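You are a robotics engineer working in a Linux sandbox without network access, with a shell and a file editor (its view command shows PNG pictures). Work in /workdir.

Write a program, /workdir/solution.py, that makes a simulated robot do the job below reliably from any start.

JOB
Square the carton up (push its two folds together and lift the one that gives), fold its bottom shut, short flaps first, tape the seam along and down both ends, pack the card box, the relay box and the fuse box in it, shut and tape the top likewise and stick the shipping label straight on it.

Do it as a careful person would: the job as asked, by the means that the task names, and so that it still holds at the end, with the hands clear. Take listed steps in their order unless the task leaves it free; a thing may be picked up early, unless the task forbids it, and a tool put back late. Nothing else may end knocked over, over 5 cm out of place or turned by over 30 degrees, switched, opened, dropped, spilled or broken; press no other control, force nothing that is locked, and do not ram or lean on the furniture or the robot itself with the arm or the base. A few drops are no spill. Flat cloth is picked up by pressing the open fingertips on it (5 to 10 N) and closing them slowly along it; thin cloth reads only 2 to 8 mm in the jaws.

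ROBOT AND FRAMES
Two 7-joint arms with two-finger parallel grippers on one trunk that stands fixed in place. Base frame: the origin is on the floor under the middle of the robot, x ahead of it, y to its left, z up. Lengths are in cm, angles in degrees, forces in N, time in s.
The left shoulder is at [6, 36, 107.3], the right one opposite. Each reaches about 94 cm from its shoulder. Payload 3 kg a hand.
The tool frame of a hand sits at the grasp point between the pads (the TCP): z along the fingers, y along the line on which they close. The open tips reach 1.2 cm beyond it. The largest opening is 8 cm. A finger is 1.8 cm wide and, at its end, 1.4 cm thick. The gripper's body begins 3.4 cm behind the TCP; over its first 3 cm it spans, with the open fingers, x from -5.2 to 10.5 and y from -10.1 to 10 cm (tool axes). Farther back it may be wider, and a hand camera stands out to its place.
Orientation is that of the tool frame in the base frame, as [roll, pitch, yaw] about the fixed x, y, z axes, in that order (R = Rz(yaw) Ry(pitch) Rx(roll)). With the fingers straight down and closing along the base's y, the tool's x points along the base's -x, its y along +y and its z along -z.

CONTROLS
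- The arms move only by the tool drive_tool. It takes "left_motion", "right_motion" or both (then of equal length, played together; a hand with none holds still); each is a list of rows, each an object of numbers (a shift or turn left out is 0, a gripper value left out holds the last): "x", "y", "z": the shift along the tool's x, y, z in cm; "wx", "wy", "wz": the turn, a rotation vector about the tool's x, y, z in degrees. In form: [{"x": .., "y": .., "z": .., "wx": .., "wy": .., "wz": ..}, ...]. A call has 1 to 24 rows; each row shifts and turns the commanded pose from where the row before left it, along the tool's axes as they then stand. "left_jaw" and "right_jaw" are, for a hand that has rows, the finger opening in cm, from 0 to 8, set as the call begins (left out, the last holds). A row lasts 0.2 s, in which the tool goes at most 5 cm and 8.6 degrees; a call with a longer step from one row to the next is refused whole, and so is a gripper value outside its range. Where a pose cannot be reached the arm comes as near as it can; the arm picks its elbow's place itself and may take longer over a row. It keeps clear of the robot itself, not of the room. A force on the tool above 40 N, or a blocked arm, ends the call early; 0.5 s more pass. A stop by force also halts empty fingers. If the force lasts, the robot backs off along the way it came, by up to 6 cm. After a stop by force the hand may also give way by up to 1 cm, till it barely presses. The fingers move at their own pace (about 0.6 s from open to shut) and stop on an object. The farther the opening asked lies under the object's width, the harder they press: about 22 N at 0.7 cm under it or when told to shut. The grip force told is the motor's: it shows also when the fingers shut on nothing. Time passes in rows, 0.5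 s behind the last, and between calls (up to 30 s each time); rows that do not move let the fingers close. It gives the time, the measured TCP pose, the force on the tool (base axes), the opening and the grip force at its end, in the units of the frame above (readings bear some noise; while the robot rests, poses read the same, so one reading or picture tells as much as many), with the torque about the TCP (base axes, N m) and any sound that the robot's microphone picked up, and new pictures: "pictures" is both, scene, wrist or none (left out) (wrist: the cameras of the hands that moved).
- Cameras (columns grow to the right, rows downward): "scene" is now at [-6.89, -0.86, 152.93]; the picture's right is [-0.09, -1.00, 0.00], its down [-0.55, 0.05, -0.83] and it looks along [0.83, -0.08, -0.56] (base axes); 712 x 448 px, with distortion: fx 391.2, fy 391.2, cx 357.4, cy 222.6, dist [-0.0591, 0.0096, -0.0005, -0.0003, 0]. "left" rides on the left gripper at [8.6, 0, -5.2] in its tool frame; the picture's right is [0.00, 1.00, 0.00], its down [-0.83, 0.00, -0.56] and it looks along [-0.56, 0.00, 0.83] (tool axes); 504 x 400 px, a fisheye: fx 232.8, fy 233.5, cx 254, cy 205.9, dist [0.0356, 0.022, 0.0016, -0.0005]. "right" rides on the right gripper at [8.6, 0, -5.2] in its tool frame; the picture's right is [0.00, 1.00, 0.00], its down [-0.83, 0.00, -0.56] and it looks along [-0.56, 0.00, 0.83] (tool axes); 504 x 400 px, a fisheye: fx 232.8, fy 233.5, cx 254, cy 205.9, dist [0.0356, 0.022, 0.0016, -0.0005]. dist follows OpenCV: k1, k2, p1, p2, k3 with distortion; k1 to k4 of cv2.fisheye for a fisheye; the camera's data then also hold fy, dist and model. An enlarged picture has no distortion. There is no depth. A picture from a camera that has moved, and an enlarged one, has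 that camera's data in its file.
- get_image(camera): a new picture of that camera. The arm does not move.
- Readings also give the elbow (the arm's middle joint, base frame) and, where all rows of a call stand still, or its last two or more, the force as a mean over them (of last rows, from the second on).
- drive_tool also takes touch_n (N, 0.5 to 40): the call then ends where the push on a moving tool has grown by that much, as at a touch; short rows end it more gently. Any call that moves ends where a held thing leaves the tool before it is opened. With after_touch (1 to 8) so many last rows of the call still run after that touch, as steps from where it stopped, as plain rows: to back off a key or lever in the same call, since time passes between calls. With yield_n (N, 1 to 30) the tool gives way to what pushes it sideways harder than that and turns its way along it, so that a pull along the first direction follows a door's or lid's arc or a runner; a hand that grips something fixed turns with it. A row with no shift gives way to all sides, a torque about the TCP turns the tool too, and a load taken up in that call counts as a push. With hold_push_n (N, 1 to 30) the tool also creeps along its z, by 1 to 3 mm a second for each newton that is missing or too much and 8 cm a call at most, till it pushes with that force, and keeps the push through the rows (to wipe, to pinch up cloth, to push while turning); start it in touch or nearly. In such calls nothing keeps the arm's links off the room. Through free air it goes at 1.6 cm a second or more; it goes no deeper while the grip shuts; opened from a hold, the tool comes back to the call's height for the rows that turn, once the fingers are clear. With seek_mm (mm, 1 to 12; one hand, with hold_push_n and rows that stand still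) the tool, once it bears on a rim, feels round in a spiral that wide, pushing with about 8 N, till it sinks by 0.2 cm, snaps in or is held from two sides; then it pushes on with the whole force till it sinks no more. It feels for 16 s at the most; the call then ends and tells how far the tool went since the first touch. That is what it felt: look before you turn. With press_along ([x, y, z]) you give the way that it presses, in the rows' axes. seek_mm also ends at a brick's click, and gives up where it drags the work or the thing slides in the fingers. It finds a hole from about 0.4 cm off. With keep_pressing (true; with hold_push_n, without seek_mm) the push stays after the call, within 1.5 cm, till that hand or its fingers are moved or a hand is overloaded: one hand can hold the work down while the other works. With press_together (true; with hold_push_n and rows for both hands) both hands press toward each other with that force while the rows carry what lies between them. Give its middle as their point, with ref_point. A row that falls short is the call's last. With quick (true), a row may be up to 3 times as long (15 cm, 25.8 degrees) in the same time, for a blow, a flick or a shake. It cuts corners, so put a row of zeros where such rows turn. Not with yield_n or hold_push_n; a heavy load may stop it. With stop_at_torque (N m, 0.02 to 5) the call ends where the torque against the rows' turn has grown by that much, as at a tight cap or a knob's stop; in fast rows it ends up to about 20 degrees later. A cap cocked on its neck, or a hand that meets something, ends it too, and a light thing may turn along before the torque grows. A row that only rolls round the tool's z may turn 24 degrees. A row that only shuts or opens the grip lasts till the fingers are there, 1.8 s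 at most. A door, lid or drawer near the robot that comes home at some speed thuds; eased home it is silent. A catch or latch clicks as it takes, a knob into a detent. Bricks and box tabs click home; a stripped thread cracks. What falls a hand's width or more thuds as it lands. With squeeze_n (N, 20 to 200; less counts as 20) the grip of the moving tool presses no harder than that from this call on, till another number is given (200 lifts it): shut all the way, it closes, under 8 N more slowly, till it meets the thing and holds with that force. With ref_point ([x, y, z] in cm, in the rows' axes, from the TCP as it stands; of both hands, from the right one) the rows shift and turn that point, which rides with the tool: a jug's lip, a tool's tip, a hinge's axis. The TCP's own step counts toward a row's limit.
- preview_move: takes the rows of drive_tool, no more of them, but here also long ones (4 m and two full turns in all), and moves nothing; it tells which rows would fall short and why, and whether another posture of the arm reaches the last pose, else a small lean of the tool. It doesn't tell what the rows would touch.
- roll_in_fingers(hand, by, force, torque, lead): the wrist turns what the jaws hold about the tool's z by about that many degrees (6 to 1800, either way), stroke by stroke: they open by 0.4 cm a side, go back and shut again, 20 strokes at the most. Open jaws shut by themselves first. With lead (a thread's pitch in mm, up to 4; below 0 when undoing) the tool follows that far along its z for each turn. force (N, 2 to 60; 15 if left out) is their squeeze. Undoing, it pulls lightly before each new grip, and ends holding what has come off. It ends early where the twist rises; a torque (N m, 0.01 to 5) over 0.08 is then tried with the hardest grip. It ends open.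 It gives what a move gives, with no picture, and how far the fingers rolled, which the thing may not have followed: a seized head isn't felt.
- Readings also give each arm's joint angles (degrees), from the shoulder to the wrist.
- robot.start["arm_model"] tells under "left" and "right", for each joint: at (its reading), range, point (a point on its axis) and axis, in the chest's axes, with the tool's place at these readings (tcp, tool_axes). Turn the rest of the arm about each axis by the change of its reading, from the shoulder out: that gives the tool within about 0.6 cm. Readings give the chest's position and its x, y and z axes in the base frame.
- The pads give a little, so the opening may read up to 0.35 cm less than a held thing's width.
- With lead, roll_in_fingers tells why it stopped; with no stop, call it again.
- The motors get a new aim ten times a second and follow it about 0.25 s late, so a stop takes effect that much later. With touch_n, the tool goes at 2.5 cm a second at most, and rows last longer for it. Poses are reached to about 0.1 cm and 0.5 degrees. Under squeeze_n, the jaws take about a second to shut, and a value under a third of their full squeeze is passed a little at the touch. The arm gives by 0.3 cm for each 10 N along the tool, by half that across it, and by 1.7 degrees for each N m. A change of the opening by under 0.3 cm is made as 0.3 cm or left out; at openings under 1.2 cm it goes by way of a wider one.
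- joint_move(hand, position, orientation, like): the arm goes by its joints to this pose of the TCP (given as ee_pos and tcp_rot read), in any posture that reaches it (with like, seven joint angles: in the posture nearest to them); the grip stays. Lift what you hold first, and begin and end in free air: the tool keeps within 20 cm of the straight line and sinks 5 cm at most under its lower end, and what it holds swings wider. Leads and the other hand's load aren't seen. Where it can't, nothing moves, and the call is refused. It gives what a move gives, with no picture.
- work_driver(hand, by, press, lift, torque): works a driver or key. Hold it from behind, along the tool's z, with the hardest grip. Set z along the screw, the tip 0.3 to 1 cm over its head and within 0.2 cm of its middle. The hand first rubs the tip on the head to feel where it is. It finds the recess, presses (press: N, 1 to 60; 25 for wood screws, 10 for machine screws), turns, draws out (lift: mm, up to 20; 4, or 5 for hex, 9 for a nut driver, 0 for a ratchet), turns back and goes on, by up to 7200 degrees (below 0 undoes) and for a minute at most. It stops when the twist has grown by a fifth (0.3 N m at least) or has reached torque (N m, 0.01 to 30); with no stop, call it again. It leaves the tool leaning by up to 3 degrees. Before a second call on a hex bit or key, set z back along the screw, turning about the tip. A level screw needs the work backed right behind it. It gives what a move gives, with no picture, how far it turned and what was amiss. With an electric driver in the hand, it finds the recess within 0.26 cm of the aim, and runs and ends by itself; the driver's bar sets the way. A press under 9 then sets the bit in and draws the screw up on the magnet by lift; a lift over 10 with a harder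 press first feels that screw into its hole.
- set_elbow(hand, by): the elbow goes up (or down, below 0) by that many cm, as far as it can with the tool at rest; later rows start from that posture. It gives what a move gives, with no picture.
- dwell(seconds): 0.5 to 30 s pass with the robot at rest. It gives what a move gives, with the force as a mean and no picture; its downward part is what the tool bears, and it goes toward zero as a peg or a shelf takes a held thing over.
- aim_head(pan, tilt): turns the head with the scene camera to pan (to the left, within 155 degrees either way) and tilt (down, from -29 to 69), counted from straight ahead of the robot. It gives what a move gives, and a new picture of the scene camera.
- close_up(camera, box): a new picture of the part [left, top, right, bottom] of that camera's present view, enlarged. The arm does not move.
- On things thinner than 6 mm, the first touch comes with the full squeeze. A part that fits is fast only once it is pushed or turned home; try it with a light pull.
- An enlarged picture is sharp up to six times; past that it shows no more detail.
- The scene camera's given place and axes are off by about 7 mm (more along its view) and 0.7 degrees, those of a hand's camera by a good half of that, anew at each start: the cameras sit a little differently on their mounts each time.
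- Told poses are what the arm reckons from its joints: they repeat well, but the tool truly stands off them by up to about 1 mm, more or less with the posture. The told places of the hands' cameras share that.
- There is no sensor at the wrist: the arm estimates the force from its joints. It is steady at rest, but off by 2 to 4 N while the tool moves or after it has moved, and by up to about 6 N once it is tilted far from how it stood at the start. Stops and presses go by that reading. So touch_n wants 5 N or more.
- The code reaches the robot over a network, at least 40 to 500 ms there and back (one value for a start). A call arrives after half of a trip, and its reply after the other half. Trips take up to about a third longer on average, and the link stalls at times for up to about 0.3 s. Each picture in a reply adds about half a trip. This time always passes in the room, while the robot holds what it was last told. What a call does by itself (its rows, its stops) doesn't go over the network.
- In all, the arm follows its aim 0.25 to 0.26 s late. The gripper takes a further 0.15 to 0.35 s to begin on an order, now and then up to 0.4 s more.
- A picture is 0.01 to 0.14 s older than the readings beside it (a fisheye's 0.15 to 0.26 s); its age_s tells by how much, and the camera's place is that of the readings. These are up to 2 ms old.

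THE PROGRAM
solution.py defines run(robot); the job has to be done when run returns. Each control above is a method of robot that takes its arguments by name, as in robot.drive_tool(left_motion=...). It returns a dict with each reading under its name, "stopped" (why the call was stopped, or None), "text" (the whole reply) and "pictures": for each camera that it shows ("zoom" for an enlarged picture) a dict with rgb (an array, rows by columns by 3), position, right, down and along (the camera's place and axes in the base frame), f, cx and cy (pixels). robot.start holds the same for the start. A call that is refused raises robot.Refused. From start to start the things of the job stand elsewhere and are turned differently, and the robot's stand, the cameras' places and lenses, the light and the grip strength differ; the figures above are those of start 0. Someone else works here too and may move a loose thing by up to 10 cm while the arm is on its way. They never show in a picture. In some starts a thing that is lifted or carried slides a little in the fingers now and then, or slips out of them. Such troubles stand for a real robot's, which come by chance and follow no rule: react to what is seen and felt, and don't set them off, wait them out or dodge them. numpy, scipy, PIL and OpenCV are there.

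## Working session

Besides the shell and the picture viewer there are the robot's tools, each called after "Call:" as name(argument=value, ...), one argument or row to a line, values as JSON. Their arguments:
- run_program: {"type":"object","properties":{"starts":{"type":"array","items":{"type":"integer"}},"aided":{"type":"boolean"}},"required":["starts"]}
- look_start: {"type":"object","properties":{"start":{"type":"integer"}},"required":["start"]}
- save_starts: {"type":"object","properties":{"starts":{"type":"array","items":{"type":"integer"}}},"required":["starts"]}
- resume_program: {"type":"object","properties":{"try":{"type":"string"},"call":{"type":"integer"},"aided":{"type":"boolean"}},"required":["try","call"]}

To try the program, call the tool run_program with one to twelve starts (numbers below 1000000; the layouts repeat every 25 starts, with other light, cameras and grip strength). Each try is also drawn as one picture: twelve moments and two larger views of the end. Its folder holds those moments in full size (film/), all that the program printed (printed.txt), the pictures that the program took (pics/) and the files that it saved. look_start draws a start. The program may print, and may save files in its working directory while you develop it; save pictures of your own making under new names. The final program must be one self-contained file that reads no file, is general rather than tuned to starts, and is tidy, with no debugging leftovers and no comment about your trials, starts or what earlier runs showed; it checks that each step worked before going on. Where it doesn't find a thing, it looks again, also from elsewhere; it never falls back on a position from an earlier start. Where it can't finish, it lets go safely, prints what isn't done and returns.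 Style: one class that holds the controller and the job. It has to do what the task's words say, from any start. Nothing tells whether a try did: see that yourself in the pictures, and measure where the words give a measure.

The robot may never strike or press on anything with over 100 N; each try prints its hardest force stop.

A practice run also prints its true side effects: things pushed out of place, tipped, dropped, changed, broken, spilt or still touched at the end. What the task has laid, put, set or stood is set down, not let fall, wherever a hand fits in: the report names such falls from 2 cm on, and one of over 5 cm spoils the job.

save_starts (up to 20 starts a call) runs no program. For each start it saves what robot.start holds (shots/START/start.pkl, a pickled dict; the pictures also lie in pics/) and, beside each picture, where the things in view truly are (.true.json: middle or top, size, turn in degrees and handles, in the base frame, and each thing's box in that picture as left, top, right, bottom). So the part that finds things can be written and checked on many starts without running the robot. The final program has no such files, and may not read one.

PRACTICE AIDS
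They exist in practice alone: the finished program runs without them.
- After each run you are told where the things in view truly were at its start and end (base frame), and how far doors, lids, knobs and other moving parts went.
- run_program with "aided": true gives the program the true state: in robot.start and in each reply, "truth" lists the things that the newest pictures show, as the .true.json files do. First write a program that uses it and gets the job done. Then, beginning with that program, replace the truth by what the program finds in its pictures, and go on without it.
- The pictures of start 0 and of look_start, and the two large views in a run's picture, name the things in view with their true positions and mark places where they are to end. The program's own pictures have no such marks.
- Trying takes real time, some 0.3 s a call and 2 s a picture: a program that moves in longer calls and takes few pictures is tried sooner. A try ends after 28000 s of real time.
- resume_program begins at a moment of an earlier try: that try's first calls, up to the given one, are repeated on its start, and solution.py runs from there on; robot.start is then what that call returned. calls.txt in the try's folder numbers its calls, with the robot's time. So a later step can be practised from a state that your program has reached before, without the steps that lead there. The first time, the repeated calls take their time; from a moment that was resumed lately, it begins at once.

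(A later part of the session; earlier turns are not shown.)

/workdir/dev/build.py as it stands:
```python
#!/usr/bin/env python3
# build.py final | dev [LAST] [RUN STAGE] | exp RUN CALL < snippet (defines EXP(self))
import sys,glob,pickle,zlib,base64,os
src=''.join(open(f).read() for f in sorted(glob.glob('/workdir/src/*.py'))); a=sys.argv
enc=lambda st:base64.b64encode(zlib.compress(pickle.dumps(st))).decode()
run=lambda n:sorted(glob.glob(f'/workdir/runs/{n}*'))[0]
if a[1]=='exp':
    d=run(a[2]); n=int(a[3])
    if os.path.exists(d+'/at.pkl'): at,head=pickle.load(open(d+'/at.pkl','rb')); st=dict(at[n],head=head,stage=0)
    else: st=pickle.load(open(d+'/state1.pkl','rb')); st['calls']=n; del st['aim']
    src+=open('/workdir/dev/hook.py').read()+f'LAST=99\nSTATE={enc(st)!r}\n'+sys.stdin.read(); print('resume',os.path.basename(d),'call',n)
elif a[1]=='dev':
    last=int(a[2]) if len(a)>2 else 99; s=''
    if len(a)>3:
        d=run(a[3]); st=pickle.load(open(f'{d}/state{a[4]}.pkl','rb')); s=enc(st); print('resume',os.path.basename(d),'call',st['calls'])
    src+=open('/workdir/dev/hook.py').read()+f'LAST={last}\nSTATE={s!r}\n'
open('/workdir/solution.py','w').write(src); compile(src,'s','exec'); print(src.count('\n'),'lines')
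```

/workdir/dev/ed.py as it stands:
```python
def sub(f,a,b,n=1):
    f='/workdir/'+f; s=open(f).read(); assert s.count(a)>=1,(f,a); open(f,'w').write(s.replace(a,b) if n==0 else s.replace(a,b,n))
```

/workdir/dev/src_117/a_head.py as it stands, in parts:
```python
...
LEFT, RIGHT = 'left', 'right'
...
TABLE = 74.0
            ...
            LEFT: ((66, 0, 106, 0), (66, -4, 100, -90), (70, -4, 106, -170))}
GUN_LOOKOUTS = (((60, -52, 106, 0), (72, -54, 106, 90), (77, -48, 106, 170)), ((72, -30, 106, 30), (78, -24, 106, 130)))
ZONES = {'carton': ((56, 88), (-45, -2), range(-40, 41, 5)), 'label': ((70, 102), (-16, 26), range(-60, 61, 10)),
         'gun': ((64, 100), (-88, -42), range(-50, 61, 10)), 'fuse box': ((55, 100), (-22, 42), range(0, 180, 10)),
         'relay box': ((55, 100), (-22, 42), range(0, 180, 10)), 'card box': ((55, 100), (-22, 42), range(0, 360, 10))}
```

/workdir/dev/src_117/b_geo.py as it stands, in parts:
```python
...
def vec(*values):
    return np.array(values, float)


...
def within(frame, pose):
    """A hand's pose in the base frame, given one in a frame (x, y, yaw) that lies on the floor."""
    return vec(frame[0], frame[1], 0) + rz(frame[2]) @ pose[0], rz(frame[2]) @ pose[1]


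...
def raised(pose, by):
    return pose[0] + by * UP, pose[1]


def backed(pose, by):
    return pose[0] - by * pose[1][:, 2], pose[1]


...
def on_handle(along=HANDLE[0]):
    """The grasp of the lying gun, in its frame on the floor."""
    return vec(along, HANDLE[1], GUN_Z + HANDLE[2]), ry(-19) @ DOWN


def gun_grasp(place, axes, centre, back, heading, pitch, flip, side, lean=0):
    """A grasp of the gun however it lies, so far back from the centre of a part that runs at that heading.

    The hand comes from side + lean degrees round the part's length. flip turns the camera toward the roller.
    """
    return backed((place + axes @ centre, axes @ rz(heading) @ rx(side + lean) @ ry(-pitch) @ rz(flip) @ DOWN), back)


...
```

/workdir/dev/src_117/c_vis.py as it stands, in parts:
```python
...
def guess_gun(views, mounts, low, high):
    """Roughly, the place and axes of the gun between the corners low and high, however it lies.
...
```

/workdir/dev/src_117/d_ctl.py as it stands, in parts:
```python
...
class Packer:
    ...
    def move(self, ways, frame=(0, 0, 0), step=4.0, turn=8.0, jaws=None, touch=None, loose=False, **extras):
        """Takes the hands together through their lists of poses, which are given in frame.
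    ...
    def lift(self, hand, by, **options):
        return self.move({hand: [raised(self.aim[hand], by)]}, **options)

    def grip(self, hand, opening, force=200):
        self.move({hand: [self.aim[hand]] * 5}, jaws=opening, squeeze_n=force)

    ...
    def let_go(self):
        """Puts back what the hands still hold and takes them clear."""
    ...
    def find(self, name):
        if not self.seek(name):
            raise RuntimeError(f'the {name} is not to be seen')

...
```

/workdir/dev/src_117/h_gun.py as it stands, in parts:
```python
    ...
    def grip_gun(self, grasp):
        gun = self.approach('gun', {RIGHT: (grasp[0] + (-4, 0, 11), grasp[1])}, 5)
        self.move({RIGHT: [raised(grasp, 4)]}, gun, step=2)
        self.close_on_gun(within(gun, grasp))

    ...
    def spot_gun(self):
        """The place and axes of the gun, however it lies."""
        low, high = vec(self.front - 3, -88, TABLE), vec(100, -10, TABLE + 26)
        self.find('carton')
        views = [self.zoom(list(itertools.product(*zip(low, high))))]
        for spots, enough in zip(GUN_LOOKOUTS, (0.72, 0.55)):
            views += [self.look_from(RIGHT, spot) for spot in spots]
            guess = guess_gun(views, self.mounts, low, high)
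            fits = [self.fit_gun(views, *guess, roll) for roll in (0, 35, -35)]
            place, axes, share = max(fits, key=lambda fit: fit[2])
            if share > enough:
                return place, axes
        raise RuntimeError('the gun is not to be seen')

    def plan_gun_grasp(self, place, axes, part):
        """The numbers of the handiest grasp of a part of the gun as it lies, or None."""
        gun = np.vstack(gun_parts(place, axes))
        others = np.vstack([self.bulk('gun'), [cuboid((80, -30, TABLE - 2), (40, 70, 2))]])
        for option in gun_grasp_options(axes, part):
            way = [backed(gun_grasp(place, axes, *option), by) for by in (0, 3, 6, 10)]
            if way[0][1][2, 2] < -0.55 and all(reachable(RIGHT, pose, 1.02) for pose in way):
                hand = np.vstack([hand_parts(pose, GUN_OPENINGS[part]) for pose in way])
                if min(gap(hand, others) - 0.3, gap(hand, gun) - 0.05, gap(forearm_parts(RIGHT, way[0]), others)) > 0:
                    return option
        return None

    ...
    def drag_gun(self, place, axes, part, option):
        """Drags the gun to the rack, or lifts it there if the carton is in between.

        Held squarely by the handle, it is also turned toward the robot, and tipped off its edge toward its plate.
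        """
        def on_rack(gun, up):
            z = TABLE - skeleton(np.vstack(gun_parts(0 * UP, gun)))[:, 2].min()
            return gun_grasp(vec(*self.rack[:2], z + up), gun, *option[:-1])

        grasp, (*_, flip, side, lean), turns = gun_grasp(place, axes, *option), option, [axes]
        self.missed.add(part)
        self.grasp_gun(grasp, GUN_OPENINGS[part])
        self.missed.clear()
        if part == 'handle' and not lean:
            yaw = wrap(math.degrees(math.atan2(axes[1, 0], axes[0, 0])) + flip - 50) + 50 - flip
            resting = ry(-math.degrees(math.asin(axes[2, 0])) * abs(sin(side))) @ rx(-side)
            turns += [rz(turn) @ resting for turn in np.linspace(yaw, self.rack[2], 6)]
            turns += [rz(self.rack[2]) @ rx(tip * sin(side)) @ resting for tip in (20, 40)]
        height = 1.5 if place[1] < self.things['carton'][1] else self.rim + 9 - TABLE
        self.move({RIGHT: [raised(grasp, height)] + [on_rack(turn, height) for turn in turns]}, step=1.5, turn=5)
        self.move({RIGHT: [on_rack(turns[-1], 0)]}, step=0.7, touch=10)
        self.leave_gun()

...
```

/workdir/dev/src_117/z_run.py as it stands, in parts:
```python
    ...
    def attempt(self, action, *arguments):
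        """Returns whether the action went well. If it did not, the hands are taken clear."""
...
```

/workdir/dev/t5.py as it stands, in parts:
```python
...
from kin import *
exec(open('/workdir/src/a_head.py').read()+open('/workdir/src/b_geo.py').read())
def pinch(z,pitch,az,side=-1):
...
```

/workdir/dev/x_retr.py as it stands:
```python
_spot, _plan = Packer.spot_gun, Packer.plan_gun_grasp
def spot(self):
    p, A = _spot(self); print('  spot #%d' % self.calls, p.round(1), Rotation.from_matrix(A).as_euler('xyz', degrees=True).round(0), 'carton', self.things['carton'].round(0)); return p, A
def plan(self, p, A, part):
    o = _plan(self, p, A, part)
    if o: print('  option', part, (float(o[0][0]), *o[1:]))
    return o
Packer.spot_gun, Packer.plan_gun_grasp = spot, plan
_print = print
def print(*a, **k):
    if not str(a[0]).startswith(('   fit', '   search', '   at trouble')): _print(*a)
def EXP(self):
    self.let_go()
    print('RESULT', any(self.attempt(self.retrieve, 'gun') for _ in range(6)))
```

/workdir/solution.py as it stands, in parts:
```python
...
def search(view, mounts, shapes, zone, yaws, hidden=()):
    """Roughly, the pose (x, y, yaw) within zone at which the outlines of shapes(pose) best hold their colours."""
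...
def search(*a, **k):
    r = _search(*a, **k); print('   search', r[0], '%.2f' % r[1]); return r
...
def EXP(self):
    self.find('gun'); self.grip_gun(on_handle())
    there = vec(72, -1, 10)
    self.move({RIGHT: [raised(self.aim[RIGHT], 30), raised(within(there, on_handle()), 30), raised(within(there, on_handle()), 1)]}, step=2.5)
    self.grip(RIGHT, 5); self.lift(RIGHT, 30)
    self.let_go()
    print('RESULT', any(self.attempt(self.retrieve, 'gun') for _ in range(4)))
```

Call:
resume_program(
  try="115_start4",
  call=187,
)

```text
start 4: the program ran to its end; ended at 331 s after 11 calls; force stops 1, the hardest at 40 N; side effects: sp gun is still touched; sp carton front bottom is still touched; picture: runs/119_start4/film.png
truly, at the start (base frame, cm): carton middle [69.7, -19.7, 74.2], turned -75.0 degrees; card box middle [68.2, -1.7, 75.8], turned -2.0 degrees; carton inside top [65.4, -20.9, 82.8], turned -75.0 degrees; relay box middle [70.2, 13.7, 75.4], turned -9.0 degrees; fuse box middle [69.3, 24.4, 75.6], turned -81.0 degrees; shipping label middle [89.8, 4.4, 81.5], turned -118.0 degrees; carton back bottom flap middle [65.2, -38.6, 75.2], turned to 0.0 degrees (shut 90.0, open 0.0); carton front bottom flap middle [60.7, -22.2, 74.2], turned to 0.0 degrees (shut 90.0, open 0.0); carton left bottom flap middle [60.1, -18.7, 74.9], turned to 0.0 degrees (shut 90.0, open 0.0); carton back wall middle [74.2, -36.1, 75.2], turned to 178.0 degrees (shut 90.0, open 0.0); carton left wall middle [68.8, -16.3, 74.9], turned to 2.0 degrees (shut 90.0, open 0.0); carton back top flap middle [83.3, -33.6, 75.2], turned to 0.0 degrees (shut 90.0, open 0.0); carton front top flap middle [78.7, -17.2, 74.2], turned to 0.0 degrees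 (shut 90.0, open 0.0); carton left top flap middle [77.4, -14.0, 74.9], turned to 0.0 degrees (shut 90.0, open 0.0); label feeder middle [92.1, 3.2, 77.7], turned -118.0 degrees; red tape gun middle [80.8, -56.4, 76.9], turned 0.0 degrees
truly, at the end (base frame, cm): carton middle [68.1, -11.2, 87.6], turned 174.0 degrees; card box middle [68.0, 34.4, 75.8], turned 0.0 degrees; carton inside top [67.1, -19.9, 92.1], turned 174.0 degrees; relay box middle [74.7, 13.4, 75.4], turned 0.0 degrees; fuse box middle [69.8, 25.7, 75.6], turned -90.0 degrees; shipping label middle [89.8, 4.4, 81.5], turned -118.0 degrees; red tape gun middle [72.2, -1.0, 89.9], turned 9.0 degrees; carton front bottom flap middle [67.6, -15.3, 94.2], turned to 70.0 degrees (shut 90.0, open 0.0); carton front top flap middle [68.0, -11.4, 78.3], turned to 2.0 degrees (shut 90.0, open 0.0); carton right bottom flap middle [59.4, -19.0, 92.4], turned to 88.8 degrees (shut 90.0, open 0.0); carton left bottom flap middle [75.0, -20.8, 92.4], turned to 88.4 degrees (shut 90.0, open 0.0); carton right wall middle [55.1, -18.6, 87.6], turned to 90.5 degrees (shut 90.0, open 0.0); carton left wall middle [79.3, -21.2, 87.6], turned to 90.5 degrees (shut 90.0, open 0.0); carton back bottom flap middle [66.7, -25.4, 95.7], turned to 46.1 degrees (shut 90.0, open 0.0); carton right top flap middle [55.1, -18.6, 78.7], turned to -0.0 degrees (shut 90.0, open 0.0); carton left top flap middle [79.3, -21.2, 78.7], turned to -0.0 degrees (shut 90.0, open 0.0)
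truly, parts that move: carton back bottom flap turns from 90 (shut) to 0 (open) degrees: 0 at the start, 0 to 90.3 on the way, 46.1 at the end; carton front bottom flap turns from 90 (shut) to 0 (open) degrees: 0 at the start, 0 to 89.8 on the way, 70 at the end; carton left bottom flap turns from 90 (shut) to 0 (open) degrees: 0 at the start, 0 to 164.7 on the way, 88.4 at the end; carton back wall turns from 90 (shut) to 0 (open) degrees: 178 at the start, 45.7 to 178 on the way, 89.5 at the end; carton left wall turns from 90 (shut) to 0 (open) degrees: 2 at the start, 2 to 134.3 on the way, 90.5 at the end; carton back top flap turns from 90 (shut) to 0 (open) degrees: 0 at the start, -0.4 to 1.7 on the way, 1.7 at the end; carton front top flap turns from 90 (shut) to 0 (open) degrees: 0 at the start, -0.5 to 2 on the way, 2 at the end; carton left top flap turns from 90 (shut) to 0 (open) degrees: 0 at the start, 0 to 0 on the way, -0 at the end
  #197 EXP:1882 stopped in row 21 (right hand): the force on the tool passed its limit at 40 N (the readings are from after th
FAILED exp RuntimeError('stopped in row 21 (right hand): the force on the tool passed its limit at 40 N (the readings are from after the stop); the commanded pose is now the measured one') [('work', 1824), ('<lambda>', 1817), ('EXP', 1882), ('move', 663)]

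end at stage 5
```

```bash
cd /workdir && sed -i 's/there = vec(72, -1, 10)/there = vec(71, 3, 0)/' solution.py && tail -8 solution.py
```

```text
    print('RESULT', any(self.attempt(self.retrieve, 'gun') for _ in range(6)))
def EXP(self):
    self.find('gun'); self.grip_gun(on_handle())
    there = vec(71, 3, 0)
    self.move({RIGHT: [raised(self.aim[RIGHT], 30), raised(within(there, on_handle()), 30), raised(within(there, on_handle()), 1)]}, step=2.5)
    self.grip(RIGHT, 5); self.lift(RIGHT, 30)
    self.let_go()
    print('RESULT', any(self.attempt(self.retrieve, 'gun') for _ in range(4)))
```

Call:
resume_program(
  try="115_start4",
  call=187,
)

```text
start 4: the program ran to its end; ended at 479 s after 101 calls; force stops 0; side effects: none; picture: runs/120_start4/film.png
truly, at the start (base frame, cm): carton middle [69.7, -19.7, 74.2], turned -75.0 degrees; card box middle [68.2, -1.7, 75.8], turned -2.0 degrees; carton inside top [65.4, -20.9, 82.8], turned -75.0 degrees; relay box middle [70.2, 13.7, 75.4], turned -9.0 degrees; fuse box middle [69.3, 24.4, 75.6], turned -81.0 degrees; shipping label middle [89.8, 4.4, 81.5], turned -118.0 degrees; carton back bottom flap middle [65.2, -38.6, 75.2], turned to 0.0 degrees (shut 90.0, open 0.0); carton front bottom flap middle [60.7, -22.2, 74.2], turned to 0.0 degrees (shut 90.0, open 0.0); carton left bottom flap middle [60.1, -18.7, 74.9], turned to 0.0 degrees (shut 90.0, open 0.0); carton back wall middle [74.2, -36.1, 75.2], turned to 178.0 degrees (shut 90.0, open 0.0); carton left wall middle [68.8, -16.3, 74.9], turned to 2.0 degrees (shut 90.0, open 0.0); carton back top flap middle [83.3, -33.6, 75.2], turned to 0.0 degrees (shut 90.0, open 0.0); carton front top flap middle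 [78.7, -17.2, 74.2], turned to 0.0 degrees (shut 90.0, open 0.0); carton left top flap middle [77.4, -14.0, 74.9], turned to 0.0 degrees (shut 90.0, open 0.0); label feeder middle [92.1, 3.2, 77.7], turned -118.0 degrees; red tape gun middle [80.8, -56.4, 76.9], turned 0.0 degrees
truly, at the end (base frame, cm): carton middle [68.1, -11.4, 87.6], turned 174.0 degrees; card box middle [68.0, 34.4, 75.8], turned 0.0 degrees; carton inside top [67.2, -20.0, 92.1], turned 174.0 degrees; relay box middle [74.7, 13.4, 75.4], turned 0.0 degrees; fuse box middle [69.8, 25.7, 75.6], turned -90.0 degrees; shipping label middle [89.8, 4.4, 81.5], turned -118.0 degrees; carton back bottom flap middle [66.7, -25.6, 95.7], turned to 46.2 degrees (shut 90.0, open 0.0)
truly, parts that move: carton back bottom flap turns from 90 (shut) to 0 (open) degrees: 0 at the start, 0 to 46.2 on the way, 46.2 at the end; carton front bottom flap turns from 90 (shut) to 0 (open) degrees: 0 at the start, 0 to 45.7 on the way, 45.7 at the end; carton left bottom flap turns from 90 (shut) to 0 (open) degrees: 0 at the start, 0 to 87.3 on the way, 87.2 at the end; carton back wall turns from 90 (shut) to 0 (open) degrees: 178 at the start, 89.7 to 178 on the way, 89.8 at the end; carton left wall turns from 90 (shut) to 0 (open) degrees: 2 at the start, 2 to 90.3 on the way, 90.2 at the end; carton back top flap turns from 90 (shut) to 0 (open) degrees: 0 at the start, 0 to 0.7 on the way, 0.7 at the end; carton front top flap turns from 90 (shut) to 0 (open) degrees: 0 at the start, 0 to 1 on the way, 0.5 at the end; carton left top flap turns from 90 (shut) to 0 (open) degrees: 0 at the start, 0 to 0 on the way, -0 at the end
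Trouble: the gun is not to be seen
Trouble: the gun is not to be seen
Trouble: the gun is not to be seen
Trouble: the gun is not to be seen
RESULT False
== 0 exp: call 288 t 479 real 171 
end at stage 1
```

```bash
cd /workdir && python3 - <<'E'
exec(open('/workdir/dev/ed.py').read())
sub('src/a_head.py',"""GUN_LOOKOUTS = (((60, -52, 106, 0), (72, -54, 106, 90), (77, -48, 106, 170)), ((72, -30, 106, 30), (78, -24, 106, 130)))
""","""GUN_LOOKOUTS = (((60, -52, 106, 0), (72, -54, 106, 90), (77, -48, 106, 170)),
                ((72, -30, 106, 30), (78, -24, 106, 130), (74, -4, 106, 120), (70, 0, 106, 0)))
""")
sub('src/h_gun.py',"""        for spots, enough in zip(GUN_LOOKOUTS, (0.72, 0.55)):
""","""        for spots, wider, enough in zip(GUN_LOOKOUTS, (0, 24), (0.72, 0.55)):
""")
sub('src/h_gun.py',"guess_gun(views, self.mounts, low, high)","guess_gun(views, self.mounts, low, high + (0, wider, 0))")
E
(cat dev/x_retr.py; cat <<'E'
def EXP(self):
    self.find('gun'); self.grip_gun(on_handle())
    there = vec(71, 3, 0)
    self.move({RIGHT: [raised(self.aim[RIGHT], 30), raised(within(there, on_handle()), 30), raised(within(there, on_handle()), 1)]}, step=2.5)
    self.grip(RIGHT, 5); self.lift(RIGHT, 30)
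    self.let_go()
    print('RESULT', any(self.attempt(self.retrieve, 'gun') for _ in range(3)))
E
) | python3 dev/build.py exp 115_start4 187
```

```text
resume 115_start4 call 187
1886 lines
```

Call:
resume_program(
  try="115_start4",
  call=187,
)

```text
start 4: the program ran to its end; ended at 540 s after 130 calls; force stops 0; side effects: none; picture: runs/121_start4/film.png
truly, at the start (base frame, cm): carton middle [69.7, -19.7, 74.2], turned -75.0 degrees; card box middle [68.2, -1.7, 75.8], turned -2.0 degrees; carton inside top [65.4, -20.9, 82.8], turned -75.0 degrees; relay box middle [70.2, 13.7, 75.4], turned -9.0 degrees; fuse box middle [69.3, 24.4, 75.6], turned -81.0 degrees; shipping label middle [89.8, 4.4, 81.5], turned -118.0 degrees; carton back bottom flap middle [65.2, -38.6, 75.2], turned to 0.0 degrees (shut 90.0, open 0.0); carton front bottom flap middle [60.7, -22.2, 74.2], turned to 0.0 degrees (shut 90.0, open 0.0); carton left bottom flap middle [60.1, -18.7, 74.9], turned to 0.0 degrees (shut 90.0, open 0.0); carton back wall middle [74.2, -36.1, 75.2], turned to 178.0 degrees (shut 90.0, open 0.0); carton left wall middle [68.8, -16.3, 74.9], turned to 2.0 degrees (shut 90.0, open 0.0); carton back top flap middle [83.3, -33.6, 75.2], turned to 0.0 degrees (shut 90.0, open 0.0); carton front top flap middle [78.7, -17.2, 74.2], turned to 0.0 degrees (shut 90.0, open 0.0); carton left top flap middle [77.4, -14.0, 74.9], turned to 0.0 degrees (shut 90.0, open 0.0); label feeder middle [92.1, 3.2, 77.7], turned -118.0 degrees; red tape gun middle [80.8, -56.4, 76.9], turned 0.0 degrees
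truly, at the end (base frame, cm): carton middle [74.1, -43.6, 87.6], turned 91.0 degrees; card box middle [68.0, 34.4, 75.8], turned 0.0 degrees; relay box middle [74.7, 13.4, 75.4], turned 0.0 degrees; fuse box middle [69.8, 25.7, 75.6], turned -90.0 degrees; shipping label middle [89.8, 4.4, 81.5], turned -118.0 degrees; carton back bottom flap middle [59.8, -43.1, 95.7], turned to 46.3 degrees (shut 90.0, open 0.0); carton left bottom flap middle [65.7, -51.2, 92.4], turned to 89.2 degrees (shut 90.0, open 0.0); carton back wall middle [56.7, -43.2, 87.6], turned to 92.3 degrees (shut 90.0, open 0.0); carton left wall middle [65.6, -55.6, 87.6], turned to 87.7 degrees (shut 90.0, open 0.0); carton front bottom flap middle [70.9, -43.6, 95.6], turned to 47.5 degrees (shut 90.0, open 0.0); carton right bottom flap middle [65.1, -35.5, 92.4], turned to 89.2 degrees (shut 90.0, open 0.0); carton back top flap middle [56.8, -43.2, 78.3], turned to 1.0 degrees (shut 90.0, open 0.0); carton left top flap middle [65.6, -55.6, 78.7], turned to -0.0 degrees (shut 90.0, open 0.0); carton right wall middle [65.2, -31.2, 87.6], turned to 87.7 degrees (shut 90.0, open 0.0); red tape gun middle [68.4, -62.7, 76.7], turned -8.0 degrees
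truly, parts that move: carton back bottom flap turns from 90 (shut) to 0 (open) degrees: 0 at the start, 0 to 46.6 on the way, 46.3 at the end; carton front bottom flap turns from 90 (shut) to 0 (open) degrees: 0 at the start, 0 to 86.7 on the way, 47.5 at the end; carton left bottom flap turns from 90 (shut) to 0 (open) degrees: 0 at the start, 0 to 89.7 on the way, 89.2 at the end; carton back wall turns from 90 (shut) to 0 (open) degrees: 178 at the start, 89.7 to 178 on the way, 92.3 at the end; carton left wall turns from 90 (shut) to 0 (open) degrees: 2 at the start, 2 to 90.3 on the way, 87.7 at the end; carton back top flap turns from 90 (shut) to 0 (open) degrees: 0 at the start, 0 to 2.9 on the way, 1 at the end; carton front top flap turns from 90 (shut) to 0 (open) degrees: 0 at the start, -0.1 to 6.5 on the way, 1.2 at the end; carton left top flap turns from 90 (shut) to 0 (open) degrees: 0 at the start, 0 to 0 on the way, -0 at the end
  #198 EXP:1883 ['the right wrist leant on something, up to 4 N']
  #199 grip:674<EXP:1884 ['the right wrist leant on something, up to 4 N']
  #200 lift:671<EXP:1884 ['the right wrist leant on something, up to 5 N']
  spot #227 [70.9  2.8 77. ] [-6. -1.  1.] carton [ 67. -20.  -6.]
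  option handle (-8.0, np.float64(0.2), 0, 0, 0, 0, 0)
  #235 drag_gun:1333<retrieve_gun:1364 stopped in row 15 (right hand): the force on the tool changed by as much as was asked; the commanded pose now 
Trouble: the carton is not to be seen
Trouble: the carton is not to be seen
Trouble: the carton is not to be seen
RESULT False
== 0 exp: call 317 t 540 real 226 
end at stage 1
```

```bash
cd /workdir && python3 - <<'E'
exec(open('/workdir/dev/ed.py').read())
sub('src/h_gun.py','''    def plan_gun_grasp(self, place, axes, part):
        """The numbers of the handiest grasp of a part of the gun as it lies, or None."""
''','''    def beyond_carton(self, place):
        return place[1] > self.things['carton'][1]

    def plan_gun_grasp(self, place, axes, part):
        """The numbers of the handiest grasp of a part of the gun as it lies, or None.

        A gun that has to be lifted is taken near its middle, or it would swing down.
        """
''')
sub('src/h_gun.py','''            way = [backed(gun_grasp(place, axes, *option), by) for by in (0, 3, 6, 10)]
''','''            if self.beyond_carton(place) and abs(option[0][0]) > 5:
                continue
            way = [backed(gun_grasp(place, axes, *option), by) for by in (0, 3, 6, 10)]
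''')
sub('src/h_gun.py',"height = 1.5 if place[1] < self.things['carton'][1] else self.rim + 9 - TABLE","height = self.rim + 13 - TABLE if self.beyond_carton(place) else 1.5")
E
(cat dev/x_retr.py; cat <<'E'
def EXP(self):
    self.find('gun'); self.grip_gun(on_handle())
    there = vec(71, 3, 0)
    self.move({RIGHT: [raised(self.aim[RIGHT], 30), raised(within(there, on_handle()), 30), raised(within(there, on_handle()), 1)]}, step=2.5)
    self.grip(RIGHT, 5); self.lift(RIGHT, 30)
    self.let_go()
    print('RESULT', any(self.attempt(self.retrieve, 'gun') for _ in range(3)))
E
) | python3 dev/build.py exp 115_start4 187
```

```text
resume 115_start4 call 187
1894 lines
```

Call:
resume_program(
  try="115_start4",
  call=187,
)

```text
start 4: the program ran to its end; ended at 441 s after 65 calls; force stops 0; side effects: none; picture: runs/122_start4/film.png
truly, at the start (base frame, cm): carton middle [69.7, -19.7, 74.2], turned -75.0 degrees; card box middle [68.2, -1.7, 75.8], turned -2.0 degrees; carton inside top [65.4, -20.9, 82.8], turned -75.0 degrees; relay box middle [70.2, 13.7, 75.4], turned -9.0 degrees; fuse box middle [69.3, 24.4, 75.6], turned -81.0 degrees; shipping label middle [89.8, 4.4, 81.5], turned -118.0 degrees; carton back bottom flap middle [65.2, -38.6, 75.2], turned to 0.0 degrees (shut 90.0, open 0.0); carton front bottom flap middle [60.7, -22.2, 74.2], turned to 0.0 degrees (shut 90.0, open 0.0); carton left bottom flap middle [60.1, -18.7, 74.9], turned to 0.0 degrees (shut 90.0, open 0.0); carton back wall middle [74.2, -36.1, 75.2], turned to 178.0 degrees (shut 90.0, open 0.0); carton left wall middle [68.8, -16.3, 74.9], turned to 2.0 degrees (shut 90.0, open 0.0); carton back top flap middle [83.3, -33.6, 75.2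], turned to 0.0 degrees (shut 90.0, open 0.0); carton front top flap middle [78.7, -17.2, 74.2], turned to 0.0 degrees (shut 90.0, open 0.0); carton left top flap middle [77.4, -14.0, 74.9], turned to 0.0 degrees (shut 90.0, open 0.0); label feeder middle [92.1, 3.2, 77.7], turned -118.0 degrees; red tape gun middle [80.8, -56.4, 76.9], turned 0.0 degrees
truly, at the end (base frame, cm): carton middle [68.1, -11.4, 87.6], turned 174.0 degrees; card box middle [68.0, 34.4, 75.8], turned 0.0 degrees; carton inside top [67.2, -20.0, 92.1], turned 174.0 degrees; relay box middle [74.7, 13.4, 75.4], turned 0.0 degrees; fuse box middle [69.8, 25.7, 75.6], turned -90.0 degrees; shipping label middle [89.8, 4.4, 81.5], turned -118.0 degrees; carton back bottom flap middle [66.7, -25.6, 95.7], turned to 46.2 degrees (shut 90.0, open 0.0); carton back wall middle [66.3, -28.7, 87.6], turned to 89.8 degrees (shut 90.0, open 0.0); carton left bottom flap middle [75.0, -20.9, 92.5], turned to 87.3 degrees (shut 90.0, open 0.0); carton left wall middle [79.3, -21.4, 87.6], turned to 90.2 degrees (shut 90.0, open 0.0); red tape gun middle [69.1, -60.2, 76.9], turned -15.0 degrees; carton front bottom flap middle [67.8, -14.5, 95.7], turned to 45.7 degrees (shut 90.0, open 0.0); carton back top flap middle [66.3, -28.6, 78.3], turned to 0.7 degrees (shut 90.0, open 0.0); carton right bottom flap middle [59.4, -19.2, 92.5], turned to 87.8 degrees (shut 90.0, open 0.0); carton left top flap middle [79.3, -21.4, 78.7], turned to -0.0 degrees (shut 90.0, open 0.0); carton right wall middle [55.1, -18.8, 87.6], turned to 90.2 degrees (shut 90.0, open 0.0)
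truly, parts that move: carton back bottom flap turns from 90 (shut) to 0 (open) degrees: 0 at the start, 0 to 46.2 on the way, 46.2 at the end; carton front bottom flap turns from 90 (shut) to 0 (open) degrees: 0 at the start, 0 to 45.7 on the way, 45.7 at the end; carton left bottom flap turns from 90 (shut) to 0 (open) degrees: 0 at the start, 0 to 87.3 on the way, 87.3 at the end; carton back wall turns from 90 (shut) to 0 (open) degrees: 178 at the start, 89.7 to 178 on the way, 89.8 at the end; carton left wall turns from 90 (shut) to 0 (open) degrees: 2 at the start, 2 to 90.3 on the way, 90.2 at the end; carton back top flap turns from 90 (shut) to 0 (open) degrees: 0 at the start, 0 to 0.7 on the way, 0.7 at the end; carton front top flap turns from 90 (shut) to 0 (open) degrees: 0 at the start, 0 to 1 on the way, 0.5 at the end; carton left top flap turns from 90 (shut) to 0 (open) degrees: 0 at the start, 0 to 0 on the way, -0 at the end
  #198 EXP:1891 ['the right wrist leant on something, up to 4 N']
  spot #227 [70.9  2.8 77. ] [-6. -1.  1.] carton [ 67. -20.  -6.]
  option handle (-4.0, np.float64(0.2), 0, 10, 0, 0, 0)
  spot #252 [ 69.  -60.3  77. ] [ -0.  -1. -15.] carton [ 67. -20.  -6.]
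RESULT True
== 0 exp: call 252 t 441 real 138 
end at stage 1
```

```bash
cd /workdir && cp -r src dev/src_122 && python3 dev/build.py final && awk 'length>120{print FNR": "length}' solution.py; python3 - <<'E'
import ast,re
s=open('/workdir/solution.py').read(); t=ast.parse(s)
names=set()
for n in ast.walk(t):
    if isinstance(n,ast.FunctionDef): names.add(n.name)
for n in t.body:
    if isinstance(n,ast.Assign):
        for x in n.targets:
            for y in ast.walk(x):
                if isinstance(y,ast.Name): names.add(y.id)
print('unused:',[n for n in names if len(re.findall(r'\b'+n+r'\b',s))<2])
print([l for l in s.split('\n') if re.search(r'truth|open\(|pickle|print\(',l)])
E
```

```text
1741 lines
unused: ['__init__', 'run']
["            print(f'Trouble: {trouble}')", "            print(f'The hands are not clear: {trouble}')", "        print('Not done: ' + ', '.join(what for what, _ in steps) if steps else 'The job is done.')"]
```

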